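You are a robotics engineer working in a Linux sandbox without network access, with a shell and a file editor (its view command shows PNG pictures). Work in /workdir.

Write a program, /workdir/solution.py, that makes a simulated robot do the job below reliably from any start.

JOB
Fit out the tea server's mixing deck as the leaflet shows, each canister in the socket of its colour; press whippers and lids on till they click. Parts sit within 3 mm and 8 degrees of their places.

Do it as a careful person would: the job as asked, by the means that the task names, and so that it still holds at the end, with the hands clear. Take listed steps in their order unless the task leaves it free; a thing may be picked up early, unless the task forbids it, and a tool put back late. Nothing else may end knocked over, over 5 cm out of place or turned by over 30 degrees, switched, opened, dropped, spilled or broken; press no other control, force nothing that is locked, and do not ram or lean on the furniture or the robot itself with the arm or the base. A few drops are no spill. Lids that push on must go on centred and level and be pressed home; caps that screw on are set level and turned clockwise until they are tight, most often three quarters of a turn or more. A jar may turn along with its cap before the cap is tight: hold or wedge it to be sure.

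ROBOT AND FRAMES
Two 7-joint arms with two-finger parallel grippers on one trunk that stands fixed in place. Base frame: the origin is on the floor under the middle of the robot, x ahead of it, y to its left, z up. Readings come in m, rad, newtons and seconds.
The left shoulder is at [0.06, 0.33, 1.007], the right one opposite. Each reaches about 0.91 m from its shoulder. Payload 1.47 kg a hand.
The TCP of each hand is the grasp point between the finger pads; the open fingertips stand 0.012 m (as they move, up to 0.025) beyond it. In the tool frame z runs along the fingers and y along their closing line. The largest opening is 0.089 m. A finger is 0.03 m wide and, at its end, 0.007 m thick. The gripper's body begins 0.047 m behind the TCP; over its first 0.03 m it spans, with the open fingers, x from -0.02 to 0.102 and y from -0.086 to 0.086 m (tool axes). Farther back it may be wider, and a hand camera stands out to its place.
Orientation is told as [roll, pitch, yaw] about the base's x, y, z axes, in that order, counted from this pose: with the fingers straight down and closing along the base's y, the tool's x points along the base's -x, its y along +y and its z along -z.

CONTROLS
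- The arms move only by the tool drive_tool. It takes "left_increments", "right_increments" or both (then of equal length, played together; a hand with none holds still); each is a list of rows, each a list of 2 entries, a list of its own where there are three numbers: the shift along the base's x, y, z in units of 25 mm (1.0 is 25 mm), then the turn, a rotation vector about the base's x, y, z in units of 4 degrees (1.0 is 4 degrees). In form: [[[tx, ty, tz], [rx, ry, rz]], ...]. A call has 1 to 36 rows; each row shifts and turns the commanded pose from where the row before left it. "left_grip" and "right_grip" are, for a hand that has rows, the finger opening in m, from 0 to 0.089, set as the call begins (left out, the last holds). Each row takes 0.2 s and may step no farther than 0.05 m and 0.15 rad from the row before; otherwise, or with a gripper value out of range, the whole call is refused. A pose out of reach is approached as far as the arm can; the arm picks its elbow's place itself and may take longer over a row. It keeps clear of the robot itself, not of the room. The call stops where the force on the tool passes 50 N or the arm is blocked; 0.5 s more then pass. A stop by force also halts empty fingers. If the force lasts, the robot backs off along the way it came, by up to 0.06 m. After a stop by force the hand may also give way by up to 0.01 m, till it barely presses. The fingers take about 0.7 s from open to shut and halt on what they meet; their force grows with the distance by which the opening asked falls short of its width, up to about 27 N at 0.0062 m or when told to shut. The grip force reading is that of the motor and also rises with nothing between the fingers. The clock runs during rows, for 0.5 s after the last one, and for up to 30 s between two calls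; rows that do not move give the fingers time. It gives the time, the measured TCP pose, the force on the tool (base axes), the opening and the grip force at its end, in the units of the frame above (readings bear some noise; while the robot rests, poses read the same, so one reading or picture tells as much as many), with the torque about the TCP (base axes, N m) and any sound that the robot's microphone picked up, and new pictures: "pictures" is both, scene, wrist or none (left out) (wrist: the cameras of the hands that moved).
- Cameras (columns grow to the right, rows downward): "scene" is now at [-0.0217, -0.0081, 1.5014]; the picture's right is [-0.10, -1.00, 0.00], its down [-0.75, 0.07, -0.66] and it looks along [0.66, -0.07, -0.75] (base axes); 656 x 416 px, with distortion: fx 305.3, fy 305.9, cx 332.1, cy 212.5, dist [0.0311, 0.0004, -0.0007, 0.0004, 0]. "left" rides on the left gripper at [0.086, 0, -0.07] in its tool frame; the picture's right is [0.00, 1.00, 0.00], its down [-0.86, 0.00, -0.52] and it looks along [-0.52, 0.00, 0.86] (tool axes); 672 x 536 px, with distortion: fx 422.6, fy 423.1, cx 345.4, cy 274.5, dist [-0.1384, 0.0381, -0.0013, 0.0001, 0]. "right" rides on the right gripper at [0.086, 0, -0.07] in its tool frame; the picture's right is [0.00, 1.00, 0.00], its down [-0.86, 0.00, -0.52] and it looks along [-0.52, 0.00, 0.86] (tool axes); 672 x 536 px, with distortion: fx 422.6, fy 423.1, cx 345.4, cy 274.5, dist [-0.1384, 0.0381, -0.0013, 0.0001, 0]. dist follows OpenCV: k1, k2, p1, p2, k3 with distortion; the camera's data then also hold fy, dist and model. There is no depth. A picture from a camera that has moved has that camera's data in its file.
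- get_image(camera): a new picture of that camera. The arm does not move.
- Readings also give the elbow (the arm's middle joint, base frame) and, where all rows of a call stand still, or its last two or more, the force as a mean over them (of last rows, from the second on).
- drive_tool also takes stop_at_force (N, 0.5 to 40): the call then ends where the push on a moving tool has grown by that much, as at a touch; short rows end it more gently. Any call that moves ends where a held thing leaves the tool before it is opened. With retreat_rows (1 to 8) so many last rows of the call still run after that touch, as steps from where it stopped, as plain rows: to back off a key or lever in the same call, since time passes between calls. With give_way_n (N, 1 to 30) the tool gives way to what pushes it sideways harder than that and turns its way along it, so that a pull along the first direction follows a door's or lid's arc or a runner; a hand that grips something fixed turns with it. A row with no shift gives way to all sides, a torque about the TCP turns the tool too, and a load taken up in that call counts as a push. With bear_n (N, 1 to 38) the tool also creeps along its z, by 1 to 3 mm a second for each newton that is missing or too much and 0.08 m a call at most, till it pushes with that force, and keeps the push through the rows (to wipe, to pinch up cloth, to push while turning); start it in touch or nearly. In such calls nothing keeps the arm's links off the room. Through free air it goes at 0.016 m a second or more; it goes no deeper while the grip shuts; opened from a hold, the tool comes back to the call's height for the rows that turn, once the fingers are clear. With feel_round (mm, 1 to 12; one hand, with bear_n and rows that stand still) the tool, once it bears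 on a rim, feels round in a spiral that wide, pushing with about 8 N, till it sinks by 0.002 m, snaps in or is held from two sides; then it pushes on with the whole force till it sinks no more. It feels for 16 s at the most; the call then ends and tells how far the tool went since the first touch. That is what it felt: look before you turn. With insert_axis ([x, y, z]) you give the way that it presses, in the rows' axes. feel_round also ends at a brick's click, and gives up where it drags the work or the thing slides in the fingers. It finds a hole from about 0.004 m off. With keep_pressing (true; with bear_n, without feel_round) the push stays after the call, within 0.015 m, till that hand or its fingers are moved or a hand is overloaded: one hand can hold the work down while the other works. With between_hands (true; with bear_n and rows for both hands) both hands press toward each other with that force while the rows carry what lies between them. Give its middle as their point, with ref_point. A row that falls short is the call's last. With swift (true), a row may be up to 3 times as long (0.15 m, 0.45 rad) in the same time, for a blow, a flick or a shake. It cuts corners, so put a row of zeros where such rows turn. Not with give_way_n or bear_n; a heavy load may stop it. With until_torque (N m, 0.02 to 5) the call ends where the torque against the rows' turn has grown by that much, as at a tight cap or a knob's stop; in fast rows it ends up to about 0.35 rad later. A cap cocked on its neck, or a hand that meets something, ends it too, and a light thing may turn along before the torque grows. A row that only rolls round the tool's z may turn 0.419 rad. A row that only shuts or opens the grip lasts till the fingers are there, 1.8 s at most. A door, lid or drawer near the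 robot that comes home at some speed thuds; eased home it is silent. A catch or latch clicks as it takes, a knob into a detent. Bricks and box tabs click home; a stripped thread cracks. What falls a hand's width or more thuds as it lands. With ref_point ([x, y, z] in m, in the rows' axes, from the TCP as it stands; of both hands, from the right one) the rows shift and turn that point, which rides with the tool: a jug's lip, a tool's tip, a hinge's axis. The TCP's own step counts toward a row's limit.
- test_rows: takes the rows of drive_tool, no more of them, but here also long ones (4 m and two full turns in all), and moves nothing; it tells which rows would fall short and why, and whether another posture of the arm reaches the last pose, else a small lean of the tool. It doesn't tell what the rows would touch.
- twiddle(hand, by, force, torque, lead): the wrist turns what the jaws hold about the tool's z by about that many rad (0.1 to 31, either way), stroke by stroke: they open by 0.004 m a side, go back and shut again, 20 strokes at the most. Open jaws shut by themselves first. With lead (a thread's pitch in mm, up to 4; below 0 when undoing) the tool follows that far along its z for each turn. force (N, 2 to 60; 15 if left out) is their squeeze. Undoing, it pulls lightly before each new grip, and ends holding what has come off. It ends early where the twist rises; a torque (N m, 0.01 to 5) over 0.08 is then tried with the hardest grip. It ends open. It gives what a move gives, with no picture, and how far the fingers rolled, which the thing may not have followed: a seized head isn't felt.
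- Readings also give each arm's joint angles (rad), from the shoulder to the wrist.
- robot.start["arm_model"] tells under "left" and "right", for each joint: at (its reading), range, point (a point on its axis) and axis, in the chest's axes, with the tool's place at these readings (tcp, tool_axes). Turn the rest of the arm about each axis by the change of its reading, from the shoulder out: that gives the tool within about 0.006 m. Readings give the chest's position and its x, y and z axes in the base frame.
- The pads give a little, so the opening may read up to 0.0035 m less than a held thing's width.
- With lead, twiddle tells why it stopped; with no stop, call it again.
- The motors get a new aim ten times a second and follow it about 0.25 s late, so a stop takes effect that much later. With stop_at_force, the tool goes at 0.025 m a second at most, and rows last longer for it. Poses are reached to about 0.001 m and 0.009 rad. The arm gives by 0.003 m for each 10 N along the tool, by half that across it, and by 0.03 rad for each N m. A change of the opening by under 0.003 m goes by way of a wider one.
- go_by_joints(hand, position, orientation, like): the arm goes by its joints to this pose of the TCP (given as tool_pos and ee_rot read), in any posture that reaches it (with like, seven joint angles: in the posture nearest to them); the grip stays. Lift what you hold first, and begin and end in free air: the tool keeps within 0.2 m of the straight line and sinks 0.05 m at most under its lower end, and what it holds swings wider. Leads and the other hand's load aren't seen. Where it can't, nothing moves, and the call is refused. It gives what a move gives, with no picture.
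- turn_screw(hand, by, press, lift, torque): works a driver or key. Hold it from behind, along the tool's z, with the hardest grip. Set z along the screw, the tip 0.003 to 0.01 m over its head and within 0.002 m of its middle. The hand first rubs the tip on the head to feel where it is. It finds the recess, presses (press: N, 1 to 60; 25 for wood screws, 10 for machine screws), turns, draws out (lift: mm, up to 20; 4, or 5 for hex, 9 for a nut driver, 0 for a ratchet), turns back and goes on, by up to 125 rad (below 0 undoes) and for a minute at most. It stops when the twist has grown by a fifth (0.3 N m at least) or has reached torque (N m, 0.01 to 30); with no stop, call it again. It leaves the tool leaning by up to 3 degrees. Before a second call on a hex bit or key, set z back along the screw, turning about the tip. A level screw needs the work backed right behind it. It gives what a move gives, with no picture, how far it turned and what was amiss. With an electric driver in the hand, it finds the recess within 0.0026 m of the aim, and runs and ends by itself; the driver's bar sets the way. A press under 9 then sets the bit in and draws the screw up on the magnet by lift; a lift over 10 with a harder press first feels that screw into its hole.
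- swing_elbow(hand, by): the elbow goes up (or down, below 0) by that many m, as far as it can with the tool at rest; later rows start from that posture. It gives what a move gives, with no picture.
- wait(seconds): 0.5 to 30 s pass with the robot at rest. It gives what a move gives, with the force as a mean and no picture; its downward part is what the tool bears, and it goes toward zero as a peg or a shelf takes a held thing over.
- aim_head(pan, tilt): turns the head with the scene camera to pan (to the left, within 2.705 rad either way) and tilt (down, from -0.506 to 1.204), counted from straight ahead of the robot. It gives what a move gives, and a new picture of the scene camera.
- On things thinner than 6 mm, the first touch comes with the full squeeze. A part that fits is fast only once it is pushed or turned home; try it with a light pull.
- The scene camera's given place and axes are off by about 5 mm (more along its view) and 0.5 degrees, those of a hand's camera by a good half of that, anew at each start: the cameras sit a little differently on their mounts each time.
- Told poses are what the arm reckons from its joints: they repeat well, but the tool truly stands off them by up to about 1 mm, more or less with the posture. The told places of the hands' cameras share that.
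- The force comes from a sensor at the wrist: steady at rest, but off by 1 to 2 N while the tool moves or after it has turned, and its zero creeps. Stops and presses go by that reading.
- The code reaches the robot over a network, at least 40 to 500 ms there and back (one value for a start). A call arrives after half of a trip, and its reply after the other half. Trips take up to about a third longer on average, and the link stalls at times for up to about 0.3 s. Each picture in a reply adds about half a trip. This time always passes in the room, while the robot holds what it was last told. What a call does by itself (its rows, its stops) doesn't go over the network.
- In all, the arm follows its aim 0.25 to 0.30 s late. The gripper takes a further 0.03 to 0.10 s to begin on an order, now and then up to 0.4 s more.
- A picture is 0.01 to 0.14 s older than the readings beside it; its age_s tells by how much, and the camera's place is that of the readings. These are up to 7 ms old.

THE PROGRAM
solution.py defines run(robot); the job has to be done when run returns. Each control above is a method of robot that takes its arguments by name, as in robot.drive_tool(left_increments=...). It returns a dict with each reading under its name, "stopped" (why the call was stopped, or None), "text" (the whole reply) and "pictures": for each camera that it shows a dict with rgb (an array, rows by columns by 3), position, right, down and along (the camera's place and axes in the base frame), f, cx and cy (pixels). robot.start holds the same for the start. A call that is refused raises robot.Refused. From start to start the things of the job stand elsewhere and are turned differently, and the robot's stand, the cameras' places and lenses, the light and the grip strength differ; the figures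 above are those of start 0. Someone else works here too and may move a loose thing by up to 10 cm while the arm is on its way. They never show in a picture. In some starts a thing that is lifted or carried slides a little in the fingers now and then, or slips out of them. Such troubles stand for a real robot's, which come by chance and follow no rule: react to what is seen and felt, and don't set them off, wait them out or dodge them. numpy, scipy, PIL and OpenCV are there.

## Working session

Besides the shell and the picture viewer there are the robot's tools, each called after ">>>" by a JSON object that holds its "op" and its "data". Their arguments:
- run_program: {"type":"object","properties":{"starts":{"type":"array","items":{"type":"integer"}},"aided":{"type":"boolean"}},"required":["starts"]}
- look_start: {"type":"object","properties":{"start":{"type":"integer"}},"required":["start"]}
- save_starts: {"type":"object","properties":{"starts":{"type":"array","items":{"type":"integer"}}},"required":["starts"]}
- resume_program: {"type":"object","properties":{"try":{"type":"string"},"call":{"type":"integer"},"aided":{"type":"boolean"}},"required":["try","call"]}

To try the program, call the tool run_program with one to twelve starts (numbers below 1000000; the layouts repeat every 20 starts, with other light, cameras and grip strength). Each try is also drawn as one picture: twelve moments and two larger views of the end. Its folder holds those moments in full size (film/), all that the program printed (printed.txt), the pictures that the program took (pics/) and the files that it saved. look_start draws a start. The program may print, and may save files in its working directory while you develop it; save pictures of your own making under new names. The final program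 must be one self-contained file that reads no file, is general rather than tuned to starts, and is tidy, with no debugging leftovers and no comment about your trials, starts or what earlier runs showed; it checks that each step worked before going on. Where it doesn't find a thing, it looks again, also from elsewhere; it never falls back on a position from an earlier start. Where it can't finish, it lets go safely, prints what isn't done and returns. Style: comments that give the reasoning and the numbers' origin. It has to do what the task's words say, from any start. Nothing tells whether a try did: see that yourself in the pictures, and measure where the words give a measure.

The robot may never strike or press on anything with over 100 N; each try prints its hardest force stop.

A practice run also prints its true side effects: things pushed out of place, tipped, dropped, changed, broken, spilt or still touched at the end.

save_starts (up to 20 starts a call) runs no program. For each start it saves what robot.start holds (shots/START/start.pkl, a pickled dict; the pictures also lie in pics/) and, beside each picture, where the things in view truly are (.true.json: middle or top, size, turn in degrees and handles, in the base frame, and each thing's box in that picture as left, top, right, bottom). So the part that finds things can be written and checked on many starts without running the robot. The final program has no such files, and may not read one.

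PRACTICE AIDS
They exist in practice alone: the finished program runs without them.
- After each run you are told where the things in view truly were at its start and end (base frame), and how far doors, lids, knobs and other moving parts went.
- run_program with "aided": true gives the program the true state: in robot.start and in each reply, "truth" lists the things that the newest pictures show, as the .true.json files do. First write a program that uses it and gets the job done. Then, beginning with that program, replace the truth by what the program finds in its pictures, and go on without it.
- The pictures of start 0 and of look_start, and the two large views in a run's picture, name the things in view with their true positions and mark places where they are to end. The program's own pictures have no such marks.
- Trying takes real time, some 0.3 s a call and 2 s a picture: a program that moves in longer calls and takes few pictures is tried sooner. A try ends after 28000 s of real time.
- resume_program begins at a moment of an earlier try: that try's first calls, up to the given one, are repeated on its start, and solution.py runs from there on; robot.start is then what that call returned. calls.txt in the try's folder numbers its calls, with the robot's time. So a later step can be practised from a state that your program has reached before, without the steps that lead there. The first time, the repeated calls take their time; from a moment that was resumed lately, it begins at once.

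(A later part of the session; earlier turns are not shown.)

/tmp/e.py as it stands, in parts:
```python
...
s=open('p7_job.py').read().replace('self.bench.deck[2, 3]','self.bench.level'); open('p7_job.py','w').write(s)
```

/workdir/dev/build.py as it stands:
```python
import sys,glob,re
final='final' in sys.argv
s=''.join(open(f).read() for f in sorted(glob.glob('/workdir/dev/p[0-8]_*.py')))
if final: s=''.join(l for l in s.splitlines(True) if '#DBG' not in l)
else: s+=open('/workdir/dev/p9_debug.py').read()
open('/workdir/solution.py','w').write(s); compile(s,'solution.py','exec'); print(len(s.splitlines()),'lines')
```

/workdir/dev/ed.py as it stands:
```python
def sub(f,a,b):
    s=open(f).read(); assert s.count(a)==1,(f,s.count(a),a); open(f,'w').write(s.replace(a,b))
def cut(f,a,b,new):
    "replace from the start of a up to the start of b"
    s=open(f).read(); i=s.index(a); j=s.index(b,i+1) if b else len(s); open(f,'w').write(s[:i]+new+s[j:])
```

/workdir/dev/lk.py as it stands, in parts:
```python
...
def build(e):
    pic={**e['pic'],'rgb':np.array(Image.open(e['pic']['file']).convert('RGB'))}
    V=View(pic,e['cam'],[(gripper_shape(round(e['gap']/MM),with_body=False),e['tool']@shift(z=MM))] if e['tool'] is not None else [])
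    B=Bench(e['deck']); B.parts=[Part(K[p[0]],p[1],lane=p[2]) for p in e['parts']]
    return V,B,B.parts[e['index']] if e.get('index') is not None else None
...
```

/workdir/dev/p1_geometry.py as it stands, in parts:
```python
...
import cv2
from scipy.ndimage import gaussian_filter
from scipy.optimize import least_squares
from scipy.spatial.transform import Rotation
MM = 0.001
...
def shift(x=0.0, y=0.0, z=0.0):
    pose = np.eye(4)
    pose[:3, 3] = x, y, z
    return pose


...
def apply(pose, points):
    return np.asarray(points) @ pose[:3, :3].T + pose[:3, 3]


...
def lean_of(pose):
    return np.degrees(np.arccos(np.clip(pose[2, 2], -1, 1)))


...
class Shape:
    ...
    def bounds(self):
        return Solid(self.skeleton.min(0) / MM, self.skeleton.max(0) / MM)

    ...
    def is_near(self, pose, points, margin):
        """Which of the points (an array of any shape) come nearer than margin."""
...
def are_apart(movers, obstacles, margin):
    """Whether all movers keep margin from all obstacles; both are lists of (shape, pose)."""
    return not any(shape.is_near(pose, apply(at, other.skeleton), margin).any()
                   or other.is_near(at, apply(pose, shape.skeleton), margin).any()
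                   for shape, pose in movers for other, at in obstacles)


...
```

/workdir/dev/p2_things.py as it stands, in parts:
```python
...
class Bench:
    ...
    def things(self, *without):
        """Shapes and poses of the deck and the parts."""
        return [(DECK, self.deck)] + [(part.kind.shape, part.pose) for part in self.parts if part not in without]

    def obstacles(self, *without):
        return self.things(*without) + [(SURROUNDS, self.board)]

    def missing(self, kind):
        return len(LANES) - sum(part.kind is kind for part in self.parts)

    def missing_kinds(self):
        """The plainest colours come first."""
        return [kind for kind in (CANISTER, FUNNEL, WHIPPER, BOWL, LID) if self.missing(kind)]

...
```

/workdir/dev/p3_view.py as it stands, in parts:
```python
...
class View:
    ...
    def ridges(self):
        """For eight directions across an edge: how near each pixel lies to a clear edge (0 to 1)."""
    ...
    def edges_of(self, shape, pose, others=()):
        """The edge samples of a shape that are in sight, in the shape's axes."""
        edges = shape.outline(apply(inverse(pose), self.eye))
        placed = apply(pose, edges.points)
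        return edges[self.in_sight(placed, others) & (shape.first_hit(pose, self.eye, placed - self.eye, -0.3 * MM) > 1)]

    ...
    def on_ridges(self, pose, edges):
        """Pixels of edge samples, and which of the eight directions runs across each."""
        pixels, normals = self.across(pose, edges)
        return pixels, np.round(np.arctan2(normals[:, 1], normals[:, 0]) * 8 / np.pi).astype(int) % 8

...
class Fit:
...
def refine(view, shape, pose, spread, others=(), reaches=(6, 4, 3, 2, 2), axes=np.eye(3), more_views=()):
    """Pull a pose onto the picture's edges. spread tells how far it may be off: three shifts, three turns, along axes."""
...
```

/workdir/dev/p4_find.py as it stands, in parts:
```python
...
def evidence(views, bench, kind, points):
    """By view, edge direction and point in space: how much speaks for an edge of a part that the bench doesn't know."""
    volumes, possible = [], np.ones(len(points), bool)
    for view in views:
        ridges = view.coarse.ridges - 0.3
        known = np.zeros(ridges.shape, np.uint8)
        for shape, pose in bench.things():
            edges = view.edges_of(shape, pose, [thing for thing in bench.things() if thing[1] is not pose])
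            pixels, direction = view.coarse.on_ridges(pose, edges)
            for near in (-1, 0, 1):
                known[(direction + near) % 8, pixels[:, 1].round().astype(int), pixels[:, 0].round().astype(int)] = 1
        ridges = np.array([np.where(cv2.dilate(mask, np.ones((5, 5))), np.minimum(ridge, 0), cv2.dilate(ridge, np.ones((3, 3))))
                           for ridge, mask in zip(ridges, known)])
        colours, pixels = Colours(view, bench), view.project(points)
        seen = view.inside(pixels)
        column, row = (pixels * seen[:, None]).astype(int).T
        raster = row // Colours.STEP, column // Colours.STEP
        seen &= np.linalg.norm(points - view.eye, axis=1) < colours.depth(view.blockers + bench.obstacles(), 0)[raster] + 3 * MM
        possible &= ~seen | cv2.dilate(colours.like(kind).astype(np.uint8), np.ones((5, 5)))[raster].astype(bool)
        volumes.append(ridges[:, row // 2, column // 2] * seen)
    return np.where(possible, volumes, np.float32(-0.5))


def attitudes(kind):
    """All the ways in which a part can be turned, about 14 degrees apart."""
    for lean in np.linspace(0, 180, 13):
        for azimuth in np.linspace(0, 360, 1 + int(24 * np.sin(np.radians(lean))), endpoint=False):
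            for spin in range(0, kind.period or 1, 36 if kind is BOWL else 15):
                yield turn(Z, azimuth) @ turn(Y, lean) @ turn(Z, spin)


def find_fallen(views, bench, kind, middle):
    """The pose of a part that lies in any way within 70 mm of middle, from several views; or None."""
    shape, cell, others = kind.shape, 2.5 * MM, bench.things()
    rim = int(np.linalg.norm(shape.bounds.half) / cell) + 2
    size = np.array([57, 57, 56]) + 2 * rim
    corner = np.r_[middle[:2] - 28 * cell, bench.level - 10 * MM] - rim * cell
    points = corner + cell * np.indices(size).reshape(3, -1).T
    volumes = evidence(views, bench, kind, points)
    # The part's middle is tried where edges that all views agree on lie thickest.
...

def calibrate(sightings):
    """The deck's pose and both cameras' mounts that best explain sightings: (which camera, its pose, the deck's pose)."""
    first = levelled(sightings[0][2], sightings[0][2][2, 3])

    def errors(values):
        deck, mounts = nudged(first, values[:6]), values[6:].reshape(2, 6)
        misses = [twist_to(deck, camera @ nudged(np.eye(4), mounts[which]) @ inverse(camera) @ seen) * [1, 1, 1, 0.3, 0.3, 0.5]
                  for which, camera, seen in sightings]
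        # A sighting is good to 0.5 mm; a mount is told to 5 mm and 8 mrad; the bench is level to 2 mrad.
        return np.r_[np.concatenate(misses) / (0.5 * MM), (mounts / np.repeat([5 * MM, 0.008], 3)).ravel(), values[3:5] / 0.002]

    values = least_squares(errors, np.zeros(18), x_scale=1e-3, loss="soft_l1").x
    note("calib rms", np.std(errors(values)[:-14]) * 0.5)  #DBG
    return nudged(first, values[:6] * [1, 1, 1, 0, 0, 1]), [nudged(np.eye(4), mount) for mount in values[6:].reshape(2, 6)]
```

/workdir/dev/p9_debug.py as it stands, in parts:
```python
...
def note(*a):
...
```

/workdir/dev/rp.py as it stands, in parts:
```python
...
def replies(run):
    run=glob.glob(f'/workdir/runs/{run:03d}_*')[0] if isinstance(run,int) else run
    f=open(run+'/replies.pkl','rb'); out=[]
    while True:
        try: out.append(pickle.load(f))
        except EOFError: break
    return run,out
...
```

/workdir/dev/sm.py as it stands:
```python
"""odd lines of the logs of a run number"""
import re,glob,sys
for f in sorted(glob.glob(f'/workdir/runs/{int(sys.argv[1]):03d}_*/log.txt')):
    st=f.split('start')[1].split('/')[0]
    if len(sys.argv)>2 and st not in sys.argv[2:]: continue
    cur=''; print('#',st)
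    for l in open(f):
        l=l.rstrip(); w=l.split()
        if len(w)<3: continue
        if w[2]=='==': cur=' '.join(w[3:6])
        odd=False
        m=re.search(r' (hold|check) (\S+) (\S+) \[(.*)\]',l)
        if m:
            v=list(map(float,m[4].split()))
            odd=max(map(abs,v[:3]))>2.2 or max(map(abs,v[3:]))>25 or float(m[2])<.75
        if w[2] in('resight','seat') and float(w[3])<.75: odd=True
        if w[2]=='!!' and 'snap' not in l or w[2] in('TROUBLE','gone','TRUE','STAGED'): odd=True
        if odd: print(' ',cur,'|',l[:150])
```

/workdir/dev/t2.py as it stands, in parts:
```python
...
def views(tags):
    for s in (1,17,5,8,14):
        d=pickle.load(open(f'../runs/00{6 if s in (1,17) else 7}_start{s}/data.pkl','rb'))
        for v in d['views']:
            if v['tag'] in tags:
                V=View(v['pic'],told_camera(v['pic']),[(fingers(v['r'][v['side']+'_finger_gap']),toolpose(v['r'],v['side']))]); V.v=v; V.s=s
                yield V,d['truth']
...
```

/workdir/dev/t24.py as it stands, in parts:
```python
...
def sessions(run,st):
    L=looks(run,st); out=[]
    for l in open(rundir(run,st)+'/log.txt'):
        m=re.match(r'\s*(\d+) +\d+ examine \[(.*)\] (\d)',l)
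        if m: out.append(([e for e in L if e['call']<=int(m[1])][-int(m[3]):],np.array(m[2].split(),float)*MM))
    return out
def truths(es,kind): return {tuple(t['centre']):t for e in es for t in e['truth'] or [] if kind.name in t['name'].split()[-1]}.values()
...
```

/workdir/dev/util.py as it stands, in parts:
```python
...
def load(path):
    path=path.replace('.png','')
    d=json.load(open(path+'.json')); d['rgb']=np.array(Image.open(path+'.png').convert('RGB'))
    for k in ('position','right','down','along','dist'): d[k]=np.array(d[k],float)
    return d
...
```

>>> {"op": "run_program", "data": {"starts": [20,21,22,23,24,25], "aided": true}}

```text
start 20: the program ran to its end; ended at 410 s after 239 calls; force stops 0; side effects: none; picture: runs/013_start20/film.png
truly, at the start (base frame, m): mixing deck middle [0.695, -0.03, 0.77], turned -90.0 degrees; mixing bowl middle [0.574, -0.202, 0.767], turned -90.0 degrees; blue funnel middle [0.667, -0.202, 0.76], turned -90.0 degrees; green canister middle [0.594, 0.22, 0.791], turned -90.0 degrees; mixing bowl middle [0.574, -0.284, 0.767], turned -90.0 degrees; blue funnel middle [0.667, -0.284, 0.76], turned -90.0 degrees; brown canister middle [0.594, 0.302, 0.791], turned -90.0 degrees; mixing bowl middle [0.574, -0.366, 0.767], turned -90.0 degrees; blue funnel middle [0.667, -0.366, 0.76], turned -90.0 degrees; red canister middle [0.594, 0.138, 0.791], turned -90.0 degrees; yellow whipper middle [0.738, -0.202, 0.769], turned -90.0 degrees; canister lid middle [0.73, 0.138, 0.758], turned -90.0 degrees; yellow whipper middle [0.738, -0.284, 0.769], turned -90.0 degrees; canister lid middle [0.73, 0.22, 0.758], turned -90.0 degrees; yellow whipper middle [0.738, -0.366, 0.769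], turned -90.0 degrees; canister lid middle [0.73, 0.302, 0.758], turned -90.0 degrees
truly, at the end (base frame, m): mixing deck middle [0.695, -0.03, 0.77], turned -90.0 degrees; mixing bowl middle [0.65, 0.048, 0.787], turned -90.0 degrees; blue funnel middle [0.66, 0.048, 0.808], turned -90.0 degrees; green canister middle [0.712, 0.049, 0.811], turned -90.0 degrees; mixing bowl middle [0.65, -0.03, 0.787], turned -89.0 degrees; blue funnel middle [0.659, -0.031, 0.808], turned -90.0 degrees; brown canister middle [0.712, -0.03, 0.811], turned -90.0 degrees; mixing bowl middle [0.65, -0.108, 0.787], turned -90.0 degrees; blue funnel middle [0.66, -0.108, 0.808], turned -90.0 degrees; red canister middle [0.712, -0.108, 0.811], turned -90.0 degrees; yellow whipper middle [0.658, 0.048, 0.795], turned -90.0 degrees; canister lid middle [0.738, 0.049, 0.854], turned -90.0 degrees; yellow whipper middle [0.658, -0.03, 0.795], turned -90.0 degrees; canister lid middle [0.737, -0.108, 0.854], turned -90.0 degrees; yellow whipper middle [0.658, -0.108, 0.795], turned -91.0 degrees; canister lid middle [0.737, -0.03, 0.854], turned -90.0 degrees
All parts are fitted.

start 21: the program ran to its end; ended at 464 s after 240 calls; force stops 0; side effects: none; picture: runs/013_start21/film.png
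truly, at the start (base frame, m): mixing deck middle [0.691, -0.016, 0.77], turned -91.0 degrees; mixing bowl middle [0.566, -0.186, 0.767], turned -91.0 degrees; blue funnel middle [0.659, -0.188, 0.76], turned -91.0 degrees; green canister middle [0.594, 0.236, 0.791], turned -91.0 degrees; mixing bowl middle [0.565, -0.268, 0.767], turned -91.0 degrees; blue funnel middle [0.658, -0.27, 0.76], turned -91.0 degrees; brown canister middle [0.596, 0.318, 0.791], turned -91.0 degrees; mixing bowl middle [0.564, -0.35, 0.767], turned -91.0 degrees; blue funnel middle [0.657, -0.352, 0.76], turned -91.0 degrees; red canister middle [0.593, 0.154, 0.791], turned -91.0 degrees; yellow whipper middle [0.73, -0.189, 0.769], turned -91.0 degrees; canister lid middle [0.728, 0.151, 0.758], turned -91.0 degrees; yellow whipper middle [0.729, -0.271, 0.769], turned -91.0 degrees; canister lid middle [0.73, 0.233, 0.758], turned -91.0 degrees; yellow whipper middle [0.728, -0.353, 0.769], turned -91.0 degrees; canister lid middle [0.731, 0.315, 0.758], turned -91.0 degrees
truly, at the end (base frame, m): mixing deck middle [0.691, -0.016, 0.77], turned -91.0 degrees; mixing bowl middle [0.646, 0.063, 0.787], turned -90.0 degrees; blue funnel middle [0.656, 0.063, 0.808], turned -92.0 degrees; green canister middle [0.709, 0.062, 0.811], turned -91.0 degrees; mixing bowl middle [0.645, -0.015, 0.787], turned -91.0 degrees; blue funnel middle [0.654, -0.016, 0.808], turned -92.0 degrees; brown canister middle [0.707, -0.016, 0.811], turned -91.0 degrees; mixing bowl middle [0.644, -0.093, 0.787], turned -92.0 degrees; blue funnel middle [0.654, -0.094, 0.808], turned -92.0 degrees; red canister middle [0.706, -0.094, 0.811], turned -91.0 degrees; yellow whipper middle [0.655, 0.063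, 0.795], turned -92.0 degrees; canister lid middle [0.734, 0.062, 0.854], turned -91.0 degrees; yellow whipper middle [0.654, -0.015, 0.795], turned -92.0 degrees; canister lid middle [0.732, -0.094, 0.854], turned -91.0 degrees; yellow whipper middle [0.652, -0.093, 0.795], turned -92.0 degrees; canister lid middle [0.732, -0.016, 0.854], turned -91.0 degrees
All parts are fitted.

start 22: the program ran to its end; ended at 859 s after 326 calls; force stops 0; side effects: none; picture: runs/013_start22/film.png
truly, at the start (base frame, m): mixing deck middle [0.689, -0.025, 0.77], turned -91.0 degrees; mixing bowl middle [0.565, -0.195, 0.767], turned -91.0 degrees; blue funnel middle [0.658, -0.197, 0.76], turned -91.0 degrees; green canister middle [0.593, 0.226, 0.791], turned -91.0 degrees; mixing bowl middle [0.564, -0.277, 0.767], turned -91.0 degrees; blue funnel middle [0.657, -0.279, 0.76], turned -91.0 degrees; brown canister middle [0.595, 0.308, 0.791], turned -91.0 degrees; mixing bowl middle [0.563, -0.359, 0.767], turned -91.0 degrees; blue funnel middle [0.656, -0.361, 0.76], turned -91.0 degrees; red canister middle [0.592, 0.144, 0.791], turned -91.0 degrees; yellow whipper middle [0.729, -0.198, 0.769], turned -91.0 degrees; canister lid middle [0.727, 0.142, 0.758], turned -91.0 degrees; yellow whipper middle [0.728, -0.28, 0.769], turned -91.0 degrees; canister lid middle [0.729, 0.224, 0.758], turned -91.0 degrees; yellow whipper middle [0.727, -0.362, 0.769], turned -91.0 degrees; canister lid middle [0.73, 0.306, 0.758], turned -91.0 degrees
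truly, at the end (base frame, m): mixing deck middle [0.69, -0.025, 0.77], turned -91.0 degrees; mixing bowl middle [0.646, 0.053, 0.787], turned -91.0 degrees; blue funnel middle [0.656, 0.054, 0.808], turned -92.0 degrees; green canister middle [0.708, 0.052, 0.811], turned -91.0 degrees; mixing bowl middle [0.644, -0.025, 0.787], turned -90.0 degrees; blue funnel middle [0.653, -0.025, 0.808], turned -92.0 degrees; brown canister middle [0.706, -0.026, 0.811], turned -91.0 degrees; mixing bowl middle [0.643, -0.102, 0.787], turned -91.0 degrees; blue funnel middle [0.652, -0.102, 0.808], turned -98.0 degrees; red canister middle [0.705, -0.103, 0.811], turned -91.0 degrees; yellow whipper middle [0.654, 0.053, 0.795], turned -92.0 degrees; canister lid middle [0.733, 0.052, 0.854], turned -90.0 degrees; yellow whipper middle [0.653, -0.025, 0.795], turned -92.0 degrees; canister lid middle [0.73, -0.104, 0.854], turned -91.0 degrees; yellow whipper middle [0.651, -0.103, 0.795], turned -92.0 degrees; canister lid middle [0.732, -0.026, 0.854], turned -90.0 degrees
Trouble: the bowl slipped out of the right hand
Trouble: the canister slipped out of the left hand
Trouble: the canister slipped out of the left hand
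Trouble: the canister slipped out of the left hand
All parts are fitted.

start 23: the program ran to its end; ended at 442 s after 239 calls; force stops 0; side effects: none; picture: runs/013_start23/film.png
truly, at the start (base frame, m): mixing deck middle [0.689, -0.006, 0.77], turned -92.0 degrees; mixing bowl middle [0.562, -0.174, 0.767], turned -92.0 degrees; blue funnel middle [0.655, -0.177, 0.76], turned -92.0 degrees; green canister middle [0.597, 0.247, 0.791], turned -92.0 degrees; mixing bowl middle [0.56, -0.256, 0.767], turned -92.0 degrees; blue funnel middle [0.653, -0.259, 0.76], turned -92.0 degrees; brown canister middle [0.6, 0.329, 0.791], turned -92.0 degrees; mixing bowl middle [0.557, -0.338, 0.767], turned -92.0 degrees; blue funnel middle [0.65, -0.341, 0.76], turned -92.0 degrees; red canister middle [0.594, 0.165, 0.791], turned -92.0 degrees; yellow whipper middle [0.726, -0.179, 0.769], turned -92.0 degrees; canister lid middle [0.73, 0.161, 0.758], turned -92.0 degrees; yellow whipper middle [0.724, -0.261, 0.769], turned -92.0 degrees; canister lid middle [0.732, 0.243, 0.758], turned -92.0 degrees; yellow whipper middle [0.721, -0.343, 0.769], turned -92.0 degrees; canister lid middle [0.735, 0.325, 0.758], turned -92.0 degrees
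truly, at the end (base frame, m): mixing deck middle [0.689, -0.006, 0.77], turned -92.0 degrees; mixing bowl middle [0.647, 0.074, 0.787], turned -92.0 degrees; blue funnel middle [0.656, 0.073, 0.808], turned -94.0 degrees; green canister middle [0.709, 0.072, 0.811], turned -92.0 degrees; mixing bowl middle [0.644, -0.005, 0.787], turned -92.0 degrees; blue funnel middle [0.653, -0.004, 0.808], turned -94.0 degrees; brown canister middle [0.705, -0.006, 0.811], turned -92.0 degrees; mixing bowl middle [0.641, -0.083, 0.787], turned -91.0 degrees; blue funnel middle [0.651, -0.083, 0.808], turned -93.0 degrees; red canister middle [0.703, -0.085, 0.811], turned -92.0 degrees; yellow whipper middle [0.655, 0.073, 0.795], turned -94.0 degrees; canister lid middle [0.735, 0.071, 0.854], turned -92.0 degrees; yellow whipper middle [0.652, -0.005, 0.795], turned -94.0 degrees; canister lid middle [0.729, -0.085, 0.854], turned -92.0 degrees; yellow whipper middle [0.65, -0.083, 0.795], turned -94.0 degrees; canister lid middle [0.731, -0.007, 0.854], turned -92.0 degrees
All parts are fitted.

start 24: the program ran to its end; ended at 526 s after 269 calls; force stops 0; side effects: none; picture: runs/013_start24/film.png
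truly, at the start (base frame, m): mixing deck middle [0.685, -0.033, 0.77], turned -89.0 degrees; mixing bowl middle [0.568, -0.208, 0.767], turned -89.0 degrees; blue funnel middle [0.661, -0.206, 0.76], turned -89.0 degrees; green canister middle [0.58, 0.215, 0.791], turned -89.0 degrees; mixing bowl middle [0.569, -0.29, 0.767], turned -89.0 degrees; blue funnel middle [0.662, -0.288, 0.76], turned -89.0 degrees; brown canister middle [0.578, 0.297, 0.791], turned -89.0 degrees; mixing bowl middle [0.571, -0.372, 0.767], turned -89.0 degrees; blue funnel middle [0.664, -0.37, 0.76], turned -89.0 degrees; red canister middle [0.581, 0.133, 0.791], turned -89.0 degrees; yellow whipper middle [0.732, -0.204, 0.769], turned -89.0 degrees; canister lid middle [0.717, 0.135, 0.758], turned -89.0 degrees; yellow whipper middle [0.733, -0.286, 0.769], turned -89.0 degrees; canister lid middle [0.715, 0.217, 0.758], turned -89.0 degrees; yellow whipper middle [0.735, -0.368, 0.769], turned -89.0 degrees; canister lid middle [0.713, 0.299, 0.758], turned -89.0 degrees
truly, at the end (base frame, m): mixing deck middle [0.685, -0.033, 0.77], turned -89.0 degrees; mixing bowl middle [0.638, 0.044, 0.787], turned -89.0 degrees; blue funnel middle [0.648, 0.044, 0.808], turned -88.0 degrees; green canister middle [0.7, 0.045, 0.811], turned -88.0 degrees; mixing bowl middle [0.64, -0.034, 0.787], turned -90.0 degrees; blue funnel middle [0.649, -0.034, 0.808], turned -87.0 degrees; brown canister middle [0.702, -0.033, 0.811], turned -89.0 degrees; mixing bowl middle [0.641, -0.113, 0.787], turned -88.0 degrees; blue funnel middle [0.651, -0.112, 0.808], turned -88.0 degrees; red canister middle [0.704, -0.111, 0.811], turned -89.0 degrees; yellow whipper middle [0.65, -0.112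, 0.795], turned -91.0 degrees; canister lid middle [0.726, 0.046, 0.854], turned -88.0 degrees; yellow whipper middle [0.647, 0.044, 0.795], turned -87.0 degrees; canister lid middle [0.729, -0.111, 0.854], turned -89.0 degrees; yellow whipper middle [0.648, -0.034, 0.795], turned -88.0 degrees; canister lid middle [0.728, -0.032, 0.854], turned -89.0 degrees
Trouble: the bowl has slid in the fingers
Trouble: the whipper is no longer where it was
All parts are fitted.

start 25: the program ran to its end; ended at 544 s after 273 calls; force stops 0; side effects: none; picture: runs/013_start25/film.png
truly, at the start (base frame, m): mixing deck middle [0.69, -0.063, 0.77], turned -90.0 degrees; mixing bowl middle [0.569, -0.235, 0.767], turned -90.0 degrees; blue funnel middle [0.662, -0.235, 0.76], turned -90.0 degrees; green canister middle [0.588, 0.187, 0.791], turned -90.0 degrees; mixing bowl middle [0.57, -0.317, 0.767], turned -90.0 degrees; blue funnel middle [0.663, -0.317, 0.76], turned -90.0 degrees; brown canister middle [0.588, 0.269, 0.791], turned -90.0 degrees; mixing bowl middle [0.57, -0.399, 0.767], turned -90.0 degrees; blue funnel middle [0.663, -0.399, 0.76], turned -90.0 degrees; red canister middle [0.589, 0.105, 0.791], turned -90.0 degrees; yellow whipper middle [0.733, -0.235, 0.769], turned -90.0 degrees; canister lid middle [0.724, 0.105, 0.758], turned -90.0 degrees; yellow whipper middle [0.734, -0.317, 0.769], turned -90.0 degrees; canister lid middle [0.724, 0.187, 0.758], turned -90.0 degrees; yellow whipper middle [0.734, -0.399, 0.769], turned -90.0 degrees; canister lid middle [0.724, 0.269, 0.758], turned -90.0 degrees
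truly, at the end (base frame, m): mixing deck middle [0.69, -0.063, 0.77], turned -90.0 degrees; mixing bowl middle [0.644, 0.015, 0.787], turned -90.0 degrees; blue funnel middle [0.654, 0.015, 0.808], turned -89.0 degrees; green canister middle [0.706, 0.015, 0.811], turned -90.0 degrees; mixing bowl middle [0.644, -0.063, 0.787], turned -90.0 degrees; blue funnel middle [0.653, -0.064, 0.808], turned -84.0 degrees; brown canister middle [0.706, -0.063, 0.811], turned -90.0 degrees; mixing bowl middle [0.645, -0.141, 0.787], turned -90.0 degrees; blue funnel middle [0.654, -0.142, 0.808], turned -89.0 degrees; red canister middle [0.707, -0.14, 0.811], turned -90.0 degrees; yellow whipper middle [0.653, 0.015, 0.795], turned -89.0 degrees; canister lid middle [0.731, 0.015, 0.854], turned -90.0 degrees; yellow whipper middle [0.653, -0.063, 0.795], turned -90.0 degrees; canister lid middle [0.733, -0.14, 0.854], turned -90.0 degrees; yellow whipper middle [0.653, -0.141, 0.795], turned -90.0 degrees; canister lid middle [0.732, -0.063, 0.854], turned -89.0 degrees
Trouble: the bowl has slid in the fingers
All parts are fitted.
```

```bash
cd /workdir/dev; python3 sm.py 13; grep -n -B8 -A3 "TROUBLE" ../runs/013_start22/log.txt | cut -c1-190
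```

```text
# 20
  whipper 1 right |  92  166 hold 0.73 0.62 [-0.6 0.5 -0.2 0.8 0.1 0.6]
# 21
  whipper 0 right |  79  162 hold 0.74 0.57 [0.5 -0.1 -0.1 -0.5 -0.1 -0.3]
# 22
  bowl 2 right |  63  146 !! None stopped in row 11 (right hand): the held thing left the tool; the commanded pose is now the measured one
  bowl 2 right |  63  146 TROUBLE the bowl slipped out of the right hand
  bowl 2 right |  76  171 TRUE [0.645, 0.053, 0.787] y-1 t0 z[0.77, 0.804] [0.644, -0.025, 0.787] y0 t0 z[0.77, 0.804] [0.576, -0.32, 0.767] y-1 t0 z[0.75, 0.784]
  canister 1 left | 188  424 !! None stopped in row 7 (left hand): the held thing left the tool; the commanded pose is now the measured one
  canister 1 left | 188  424 TROUBLE the canister slipped out of the left hand
  canister 1 left | 201  451 TRUE [0.593, 0.226, 0.791] y-1 t0 z[0.75, 0.832] [0.602, 0.307, 0.791] y-1 t0 z[0.75, 0.832] [0.705, -0.103, 0.811] y-1 t0 z[0.77, 0.852]
  canister 0 left | 220  524 !! None stopped in row 10 (left hand): the held thing left the tool; the commanded pose is now the measured one
  canister 0 left | 220  524 TROUBLE the canister slipped out of the left hand
  canister 0 left | 231  545 TRUE [0.613, 0.146, 0.774] y29 t90 z[0.75, 0.798] [0.707, -0.026, 0.811] y-1 t0 z[0.77, 0.852] [0.705, -0.104, 0.811] y-1 t0 z[0.77, 0.852]
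  rescue canister left | 237  592 !! None stopped in row 8 (left hand): the held thing left the tool; the commanded pose is now the measured one
  rescue canister left | 237  592 TROUBLE the canister slipped out of the left hand
  rescue canister left | 248  616 TRUE [0.612, 0.145, 0.774] y13 t90 z[0.75, 0.798] [0.707, -0.026, 0.811] y-1 t0 z[0.77, 0.852] [0.705, -0.104, 0.811] y-1 t0 z[0.77, 0.852]
  rescue canister left | 268  696 TRUE [0.613, 0.196, 0.791] y-87 t0 z[0.75, 0.832] [0.707, -0.026, 0.811] y-1 t0 z[0.77, 0.852] [0.705, -0.104, 0.811] y-1 t0 z[0.77, 0.852]
# 23
# 24
  bowl 1 right |  52  107 hold 0.85 0.69 [-0.5 0.4 2.0 1.0 65.6 0.5]
  bowl 1 right |  52  107 TROUBLE the bowl has slid in the fingers
  bowl 1 right |  69  138 TRUE [0.637, 0.044, 0.787] y1 t0 z[0.77, 0.804] [0.553, -0.252, 0.767] y11 t0 z[0.75, 0.784] [0.571, -0.372, 0.767] y1 t0 z[0.75, 0.784]
  whipper 0 right |  98  216 resight 0.10 0.94 [1.6 -3.5 -0.0 0.0]
  whipper 0 right |  98  216 TROUBLE the whipper is no longer where it was
# 25
  bowl 2 right |  64  128 hold 0.85 0.69 [-0.2 0.8 2.7 3.2 13.8 2.2]
  bowl 2 right |  64  128 TROUBLE the bowl has slid in the fingers
  bowl 2 right |  81  160 TRUE [0.644, 0.015, 0.787] y-1 t0 z[0.77, 0.804] [0.644, -0.063, 0.787] y0 t0 z[0.77, 0.804] [0.553, -0.279, 0.767] y11 t0 z[0.75, 0.784]
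50- 52  120 seat 0.99 0.57 [-0.0 0.1 -0.3 0.2]
51- 54  127 push 6 [0.1 0.7 -0.4] [0.1 0.1 0.7] []
52- 57  130 check 0.99 0.65 [0.6 -0.2 -0.1 0.4 0.1 -2.4]
53- 57  130 == bowl 2 right 0.91 75.00 <569 -360 785 h10 t10> <649 -103 805 h10 t10>
54- 59  135 resight 0.97 0.75 [0.4 0.2 -0.3 -0.3]
55- 61  140 resight 0.92 0.71 [-0.1 -0.1 -0.6 -0.0]
56- 62  143 grip 52.90 [0.3 -0.4 0.1]
57- 63  146 !! None stopped in row 11 (right hand): the held thing left the tool; the commanded pose is now the measured one
58: 63  146 TROUBLE the bowl slipped out of the right hand
59- 66  150 find bowl 0.67 [581.7 -320.7 769.9] 1.00 0.93 0.98 <584.1 -320.8 749.1 y-1.6 l0.1>
60- 66  150 nose 1.00 0.97
61- 70  160 unfolded [0.269, -0.241, -0.241, 2.105, -0.061, 1.271, 0.052]
--
138-175  397 seat 0.99 0.38 [0.2 -0.1 0.0 0.6]
139-177  403 push 6 [-0.1 -0.1 0.3] [-2.2 -0.3 3.4] []
140-181  407 check 1.00 0.84 [0.0 0.4 0.2 0.6 1.3 -1.9]
141-181  407 == canister 1 left 1.45 62.00 <618 308 821 h-1 t20> <730 -26 841 h-1 t20>
142-184  414 resight 0.99 0.90 [-0.3 -0.3 0.3 2.3]
143-186  419 resight 0.97 0.68 [-0.1 -0.0 0.4 0.5]
144-187  421 grip 48.10 [0.1 1.2 0.0]
145-188  424 !! None stopped in row 7 (left hand): the held thing left the tool; the commanded pose is now the measured one
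146:188  424 TROUBLE the canister slipped out of the left hand
147-191  427 find canister 0.86 [625.0 310.3 798.7] 0.94 0.93 0.94 <626.4 306.6 748.7 y-0.8 l0.1>
148-191  427 nose 0.90 1.00
149-197  445 unfolded [0.269, -0.241, -0.241, 2.103, -0.059, 1.272, 0.056]
--
158-208  499 seat 0.92 0.28 [-0.3 0.2 0.1 -0.8]
159-210  505 push 6 [0.5 -0.4 0.3] [-2.0 0.9 3.2] []
160-214  509 check 0.97 0.84 [0.8 -0.4 0.2 -2.2 -0.1 4.6]
161-214  509 == canister 0 left 0.65 70.00 <617 225 820 h-1 t10> <731 52 840 h-1 t10>
162-216  513 resight 0.99 0.89 [-0.5 0.3 0.3 -0.9]
163-218  517 resight 0.98 0.68 [-0.1 0.1 0.2 1.0]
164-219  520 grip 48.10 [0.4 0.3 0.1]
165-220  524 !! None stopped in row 10 (left hand): the held thing left the tool; the commanded pose is now the measured one
166:220  524 TROUBLE the canister slipped out of the left hand
167-223  527 find canister 0.55 [615.8 132.8 798.7] 0.46 0.86 0.29 <640.4 144.0 749.5 y4.6 l0.1>
168-223  527 nose 0.36 0.68
169-223  527 find canister 0.42 [623.8 175.4 798.7] 0.44 0.87 0.30 <644.8 155.6 749.6 y93.4 l0.0>
--
174-231  545 TRUE [0.613, 0.146, 0.774] y29 t90 z[0.75, 0.798] [0.707, -0.026, 0.811] y-1 t0 z[0.77, 0.852] [0.705, -0.104, 0.811] y-1 t0 z[0.77, 0.852]
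175-231  545 fallen canister 155.63 0.88 164.11 True <635.5 186.4 773.1 y3.4 l89.6> [612.7 144.8 773.6]
176-231  545 == rescue canister left 30.98 76.00 <638 142 800 h93 t40> <613 167 811 h0 t25> <607.7 166.9 759.6 y-90.0 l25.0>
177-233  582 resight 0.97 0.39 [1.1 -1.1 -1.2 -9.5]
178-235  586 resight 0.97 0.26 [-0.6 0.4 -0.6 6.9]
179-236  589 grip 58.10 [-0.7 0.3 2.4]
180-236  589 aside <607.7 166.9 759.6 y-90.0 l25.0> <613 167 812 h0 t25>
181-237  592 !! None stopped in row 8 (left hand): the held thing left the tool; the commanded pose is now the measured one
182:237  592 TROUBLE the canister slipped out of the left hand
183-240  597 find canister 0.46 [624.0 172.2 798.7] 0.38 0.87 0.27 <635.1 157.1 749.4 y176.1 l0.0>
184-240  597 nose 0.33 0.71
185-240  597 find canister 0.27 [584.5 121.5 798.7] 0.39 0.86 0.06 <580.1 149.8 749.3 y-0.3 l0.0>
```

View /workdir/runs/013_start22/film.png

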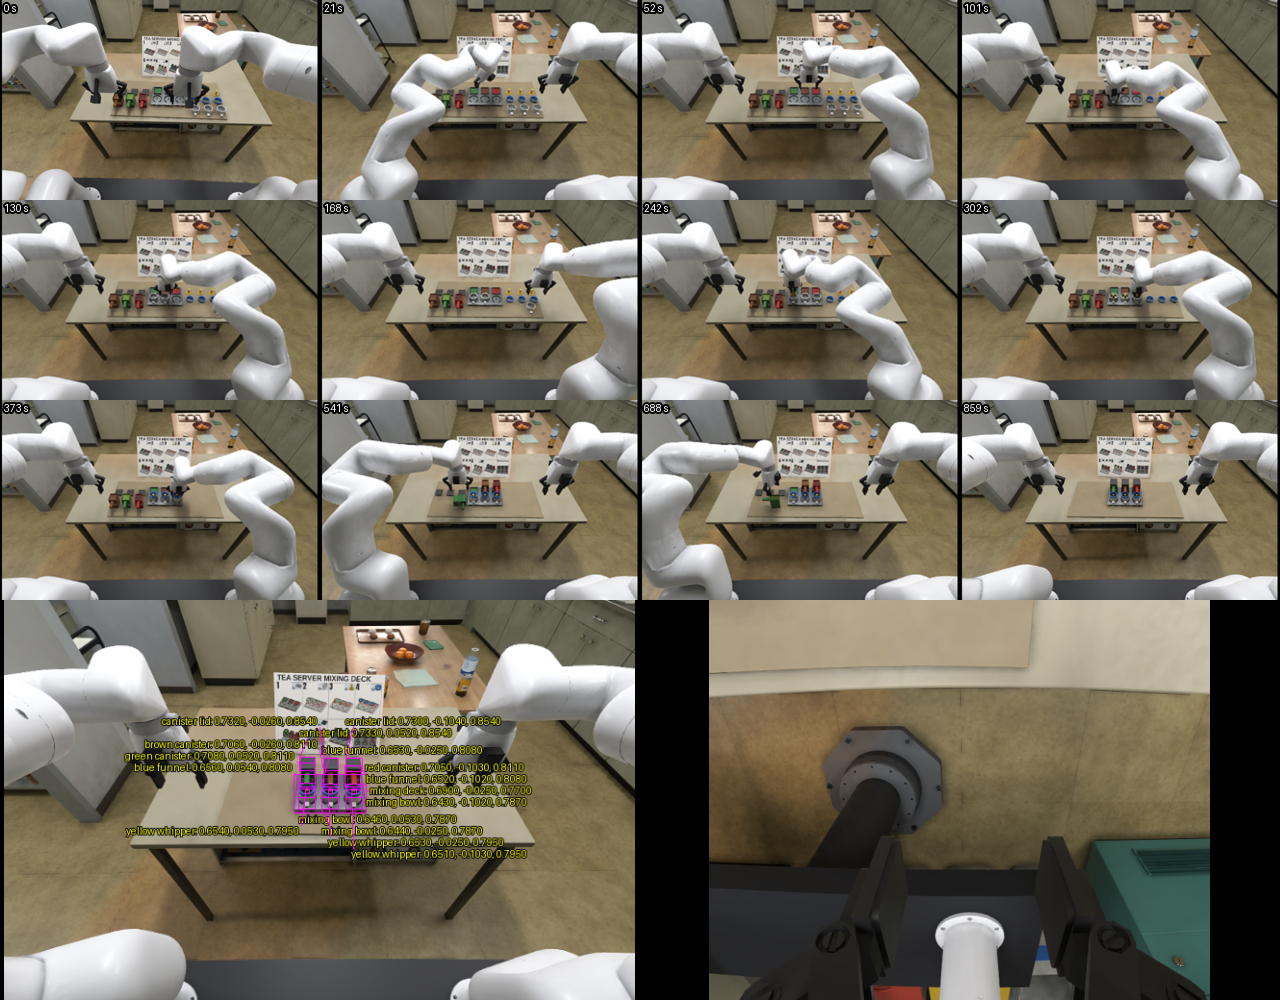

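```bash
cd /workdir/dev; cat > /tmp/g.py <<'E'
import pickle,sys,numpy as np
def reps(d):
    f=open(d+'/replies.pkl','rb'); out=[]
    while True:
        try: out.append(pickle.load(f))
        except EOFError: return out
for st in (20,21,22,23,24,25):
    R=reps(f'/workdir/runs/013_start{st}')
    g=[(round(r[s+'_grip_force'],1)) for n,kw,r in R for s in('left','right') if n=='drive_tool' and kw.get(s+'_grip') is not None and len(kw[s+'_increments'])==1 and r[s+'_finger_gap']>kw[s+'_grip']+.004]
    print(st,g)
R=reps('/workdir/runs/013_start22')
for c in (62,63,187,188,219,220,236,237):
    n,kw,r=R[c]; s='left' if 'left_increments' in kw else 'right'
    print(c,n,len(kw[s+'_increments']),np.round(np.array(kw[s+'_increments'])[:12,0]*25).tolist(),r[s+'_tool_pos'],r[s+'_finger_gap'],r[s+'_grip_force'],r[s+'_wrist_force'],r.get('heard'))
E
python3 /tmp/g.py
```

```text
20 [27.6, 27.1, 27.2, 22.0, 17.3, 17.2, 27.5, 27.8, 27.4, 27.6, 27.9, 27.1, 27.3, 27.8, 27.4]
21 [18.7, 19.2, 19.3, 18.8, 18.3, 19.0, 18.8, 19.1, 18.7, 19.0, 18.9, 19.2, 18.6, 18.8, 19.6]
22 [27.8, 26.9, 27.9, 27.6, 19.4, 17.1, 16.4, 27.4, 26.8, 27.5, 27.5, 27.7, 28.0, 27.8, 28.0, 27.6, 27.2, 27.0, 27.5, 27.1]
23 [27.6, 27.5, 27.4, 17.8, 17.3, 17.1, 27.5, 27.7, 28.0, 27.6, 27.4, 21.8, 27.7, 27.5, 27.9]
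24 [22.4, 21.9, 21.7, 22.3, 20.0, 22.0, 22.0, 21.2, 22.3, 21.7, 22.4, 22.1, 22.1, 20.8, 22.4, 21.9]
25 [22.4, 21.4, 22.6, 21.8, 21.8, 22.5, 21.7, 21.9, 22.1, 20.1, 22.2, 21.9, 21.9, 21.3, 21.5, 22.7, 22.4]
62 drive_tool 1 [[0, 0, 0]] [0.5696, -0.3598, 0.7841] 0.0529 27.9 [0.3, -0.4, 0.1] None
63 drive_tool 14 [[0.0, 0.0, 16.0], [0.0, 0.0, 16.0], [0.0, 0.0, 0.0], [7.0, 23.0, 2.0], [7.0, 23.0, 2.0], [7.0, 23.0, 2.0], [7.0, 23.0, 2.0], [7.0, 23.0, 2.0], [7.0, 23.0, 2.0], [7.0, 23.0, 2.0], [7.0, 23.0, 2.0], [7.0, 23.0, 2.0]] [0.6135, -0.2141, 0.8285] 0.0451 0.1 [0.1, 2.4, 0.1] None
187 drive_tool 1 [[0, 0, 0]] [0.6177, 0.3074, 0.8216] 0.0481 27.7 [0.1, 1.2, 0.0] None
188 drive_tool 24 [[0.0, 0.0, 24.0], [0.0, 0.0, 24.0], [0.0, 0.0, 24.0], [0.0, 0.0, 24.0], [0.0, 0.0, 0.0], [7.0, -22.0, 0.0], [7.0, -22.0, 0.0], [7.0, -22.0, 0.0], [7.0, -22.0, 0.0], [7.0, -22.0, 0.0], [7.0, -22.0, 0.0], [7.0, -22.0, 0.0]] [0.6185, 0.3015, 0.9179] 0.0403 0.1 [0.7, -1.6, 0.1] None
219 drive_tool 1 [[0, 0, 0]] [0.6171, 0.2255, 0.8207] 0.0481 27.8 [0.4, 0.3, 0.1] None
220 drive_tool 17 [[0.0, 0.0, 21.0], [0.0, 0.0, 21.0], [0.0, 0.0, 21.0], [0.0, 0.0, 21.0], [0.0, 0.0, 0.0], [13.0, -19.0, 0.0], [13.0, -19.0, 0.0], [13.0, -19.0, 0.0], [13.0, -19.0, 0.0], [13.0, -19.0, 0.0], [13.0, -19.0, 0.0], [13.0, -19.0, 0.0]] [0.6625, 0.1644, 0.907] 0.0396 0.0 [1.2, 0.8, 0.3] None
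236 drive_tool 1 [[0, 0, 0]] [0.6395, 0.1404, 0.7986] 0.0581 28.0 [-0.7, 0.3, 2.4] None
237 drive_tool 26 [[0.0, 0.0, 16.0], [0.0, 0.0, 16.0], [0.0, 0.0, 0.0], [-1.0, 1.0, 0.0], [-1.0, 1.0, 0.0], [-1.0, 1.0, 0.0], [-1.0, 1.0, 0.0], [-1.0, 1.0, 0.0], [-1.0, 1.0, 0.0], [-1.0, 1.0, 0.0], [-1.0, 1.0, 0.0], [-1.0, 1.0, 0.0]] [0.6348, 0.1413, 0.8295] 0.0503 0.0 [-0.1, -1.7, -0.5] None
```

```bash
cd /workdir/dev; cat > t28.py <<'E'
"""rank of the true middle among the places, for all recorded examine sessions"""
from t24 import *
solution.note=lambda *a:None
def ranks(views,bench,kind,middle,T):
    shape, cell = kind.shape, 2.5 * MM
    rim = int(np.linalg.norm(shape.bounds.half) / cell) + 2
    size = np.array([57, 57, 56]) + 2 * rim
    corner = np.r_[middle[:2] - 28 * cell, bench.level-.01] - rim * cell
    points = corner + cell * np.indices(size).reshape(3, -1).T
    volumes = evidence(views, bench, kind, points)
    places = np.arange(len(points)).reshape(size)[rim:-rim, rim:-rim, rim:-rim].ravel()
    free = ~np.any([s.is_near(p, points[places], 3*MM) for s,p in bench.obstacles()],axis=0)
    poss = volumes.max(1).min(0)[places] > -0.49
    out=[len(places), int(free.sum()), int((free&poss).sum())]
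    agree=np.maximum(volumes.max(1).sum(0) - 0.7, 0).reshape(size)
    for blur in (0.4,0.25):
      thick = gaussian_filter(agree, blur * rim)
      for pl in (places, places[free], places[free&poss]):
        order=pl[np.argsort(-thick.ravel()[pl])]
        d=np.linalg.norm(points[order]-T,axis=1)
        out.append(int(np.argmax(d<0.003)) if (d<0.003).any() else -1)
    return out
for run,sts in ((12,(18,19,0,1,2,3)),(13,(22,24,25))):
  for st in sts:
    for n,(es,pt) in enumerate(sessions(run,st)):
        Vs=[build(e)[0] for e in es]; B=build(es[-1])[1]
        for kind in B.missing_kinds():
            known=[apply(p.pose,p.kind.shape.bounds.middle) for p in B.parts if p.kind is kind]
            for t in truths(es,kind):
                c=np.array(t['centre'])
                if np.abs(c-pt)[:2].max()<.07 and all(np.linalg.norm(c-k)>.02 for k in known):
                    print(run,st,n,kind.name,c,t['tilt'],ranks(Vs,B,kind,pt,c),flush=True)
E
time python3 t28.py
```

```text
12 18 0 whipper [0.649 0.046 0.797] 0 [181944, 137351, 2740, 3, 0, 0, 14, 9, 9]
12 19 0 canister [ 0.739 -0.136  0.821] 0 [181944, 153133, 35242, 698, 698, 698, 1625, 1625, 1625]
12 0 0 canister [0.757 0.231 0.794] 90 [181944, 158160, 40719, 402, 402, -1, 1466, 1466, -1]
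12 2 0 bowl [ 0.617 -0.184  0.781] 25 [181944, 156373, 34464, 79, 79, 79, 1847, 1847, 1847]
12 2 1 whipper [ 0.746 -0.102  0.781] 105 [181944, 142920, 2175, 115, 115, 115, 177, 177, 177]
12 3 1 bowl [0.632 0.023 0.795] 22 [181944, 142258, 55304, 43, 43, 43, 2544, 2544, 2544]
12 3 2 canister [ 0.704 -0.085  0.811] 0 [181944, 141434, 31695, 1351, 1351, 1351, 2444, 2399, 2353]
12 3 5 lid [0.736 0.036 0.794] 81 [181944, 116888, 31649, 12600, 11339, 9704, 14822, 12984, 10849]
13 22 0 bowl [ 0.576 -0.32   0.767] 0 [181944, 160324, 16973, 81, 81, 81, 917, 917, 917]
13 22 1 canister [0.602 0.307 0.791] 0 [181944, 159734, 31428, 2313, 2313, 2313, 4629, 4629, 4442]
13 22 2 canister [0.613 0.146 0.774] 90 [181944, 156652, 25700, 4449, 4449, 3546, 7803, 7502, 5174]
13 22 3 canister [0.612 0.145 0.774] 90 [181944, 162450, 22808, 4090, 4090, 2945, 8458, 8045, 4931]
13 22 4 canister [0.613 0.196 0.791] 0 [181944, 162450, 27032, 2196, 2196, 2196, 1952, 1952, 1933]
13 24 0 bowl [ 0.553 -0.252  0.767] 0 [181944, 164795, 12800, 156, 156, 156, 1132, 1132, 1132]
13 25 0 bowl [ 0.553 -0.279  0.767] 0 [181944, 164946, 11901, 114, 114, 114, 784, 784, 784]
real	0m40.085s
user	0m44.777s
sys	0m4.576s
```

```bash
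cd /workdir/dev; mkdir -p old/c4; cp p*.py old/c4/; cat > /tmp/e.py <<'E'
from ed import *
sub('p4_find.py','''        volumes.append(ridges[:, row // 2, column // 2] * seen)
    return np.where(possible, volumes, np.float32(-0.5))
''','''        volumes.append(np.round(6.7 * ridges).astype(np.int8)[:, row // 2, column // 2] * seen)
    return np.where(possible, volumes, np.int8(-3))
''')
sub('p4_find.py','''"""By view, edge direction and point in space: how much speaks for an edge of a part that the bench doesn't know."""''',
'''"""By view, edge direction and point in space: how much (-3 to 5) speaks for an edge of a part that is missing."""''')
cut('p4_find.py','def find_fallen','def calibrate','''def likely_poses(views, bench, kind, middle):
    """For each attitude, the place within 70 mm of middle at which the views agree best on the part's edges; best first."""
    shape, cell, inner = kind.shape, 2.5 * MM, 57
    rim = int(np.linalg.norm(shape.bounds.half) / cell) + 2
    size = inner + 2 * rim
    first = np.r_[middle[:2] - inner // 2 * cell, bench.level - 10 * MM]
    volumes = evidence(views, bench, kind, first + cell * (np.indices((size,) * 3).reshape(3, -1).T - rim))
    found = []
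    for attitude in attitudes(kind):
        attitude, scores = attitude @ shift(*-shape.bounds.middle), np.zeros((inner,) * 3, np.float32)
        pose = shift(*first + inner // 2 * cell) @ attitude
        for view, volume in zip(views, volumes):
            edges = view.edges_of(shape, pose)
            if len(edges) < 12:
                continue
            weight = edges.weight.sum()
            edges = edges[np.searchsorted(np.cumsum(edges.weight), (np.arange(48) + 0.5) / 48 * weight)]
            cells = np.round(apply(attitude, edges.points) / cell).astype(int) + rim
            starts = np.ravel_multi_index((view.on_ridges(pose, edges)[1], *cells.T), (8, size, size, size))
            # A shifted run of the volume holds one sample's evidence for all places at once; a byte takes 24 of them.
            for batch in starts.reshape(2, 24):
                total = np.zeros((inner, size, size), np.int8)
                for start in batch:
                    run = volume.ravel()[start:start + total.size]
                    total.ravel()[:len(run)] += run
                scores += np.float32(weight) * total[:, :inner, :inner]
        place = first + cell * np.array(np.unravel_index(scores.argmax(), scores.shape))
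        found.append((scores.max(), shift(*place) @ attitude))
    return [pose for _, pose in sorted(found, key=lambda entry: -entry[0])]


def fit_fallen(views, bench, shape, start):
    """The fit of a part in several views. It has no merit unless the part rests on something without sinking into it."""
    others = bench.things()
    pose = refine(views[0], shape, start, [5 * MM] * 3 + [0.15] * 3, others, (9, 7, 5, 4, 3, 3), more_views=views[1:]).pose
    # The views disagree by up to 1 mm, so each may shift the pose a little before it judges.
    fits = [refine(view, shape, pose, [0.5 * MM] * 3 + [0.005] * 3, others, (3, 2)) for view in views]
    shown = [fit.shown + 1e-3 for fit in fits]
    rests = are_apart([(shape, pose)], bench.obstacles(), -3 * MM) and not are_apart([(shape, pose)], bench.obstacles(), 3 * MM)
    return Fit(pose, np.average([fit.share for fit in fits], weights=shown), np.mean(shown), sum(fit.merit for fit in fits) * (1 if rests else 0.01))


def find_fallen(views, bench, kind, middle):
    """The pose of a part that lies in any way within 70 mm of middle, from several views; or None."""
    fits = [fit_fallen(views, bench, kind.shape, start) for start in likely_poses(views, bench, kind, middle)[:40]]
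    for fit in sorted(fits, key=lambda fit: -fit.share)[:2]:     # it may have settled on edges that run beside the right ones
        fits += [fit_fallen(views, bench, kind.shape, shift(*step) @ fit.pose) for step in 3.5 * MM * np.r_[np.eye(3), -np.eye(3)]]
    best = max(fits, key=lambda fit: fit.merit)
    note("fallen", kind.name, best.share, best.shown, best.merit, best.pose, apply(best.pose, kind.shape.bounds.middle) * 1e3)  #DBG
    return best.pose if best.share > 0.68 and best.merit > 5 else None


''')
sub('p1_geometry.py','from scipy.ndimage import gaussian_filter\n','')
E
PYTHONPATH=. python3 /tmp/e.py; python3 build.py
cat > t29.py <<'E'
"""finder only, on all examine sessions"""
from t24 import *
last=[None]
solution.note=lambda *a: last.__setitem__(0,a)
for a in sys.argv[1:]:
    run,st,*which=map(int,a.split(':'))
    for n,(es,pt) in enumerate(sessions(run,st)):
        if which and n not in which: continue
        Vs=[build(e)[0] for e in es]; B=build(es[-1])[1]
        for kind in B.missing_kinds():
            known=[apply(p.pose,p.kind.shape.bounds.middle) for p in B.parts if p.kind is kind]
            T=[t for t in truths(es,kind) if np.abs(np.array(t['centre'])-pt)[:2].max()<.075 and all(np.linalg.norm(np.array(t['centre'])-k)>.02 for k in known)]
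            t=time.time(); p=find_fallen(Vs,B,kind,pt); t=time.time()-t; L=last[0]
            print(run,st,n,kind.name,f'{t:.0f}s share {L[2]:.2f} shown {L[3]:.2f} merit {L[4]:.0f}','FOUND' if p is not None else 'none',f'lean {lean_of(L[5]):.0f}',[((L[6]-np.array(x['centre'])*1e3).round(1).tolist(),x['tilt']) for x in T] or L[6].round(),flush=True)
E
(python3 t29.py 12:3 12:18 13:24 13:25 > /tmp/o1.txt 2>&1 &  python3 t29.py 12:19 12:0:0 12:2 13:22 > /tmp/o2.txt 2>&1; wait); cat /tmp/o1.txt /tmp/o2.txt
```

```text
1793 lines
Still running in the background as job /tmp/bash_jobs.1000/aee85438f96f (pid 4377).
```

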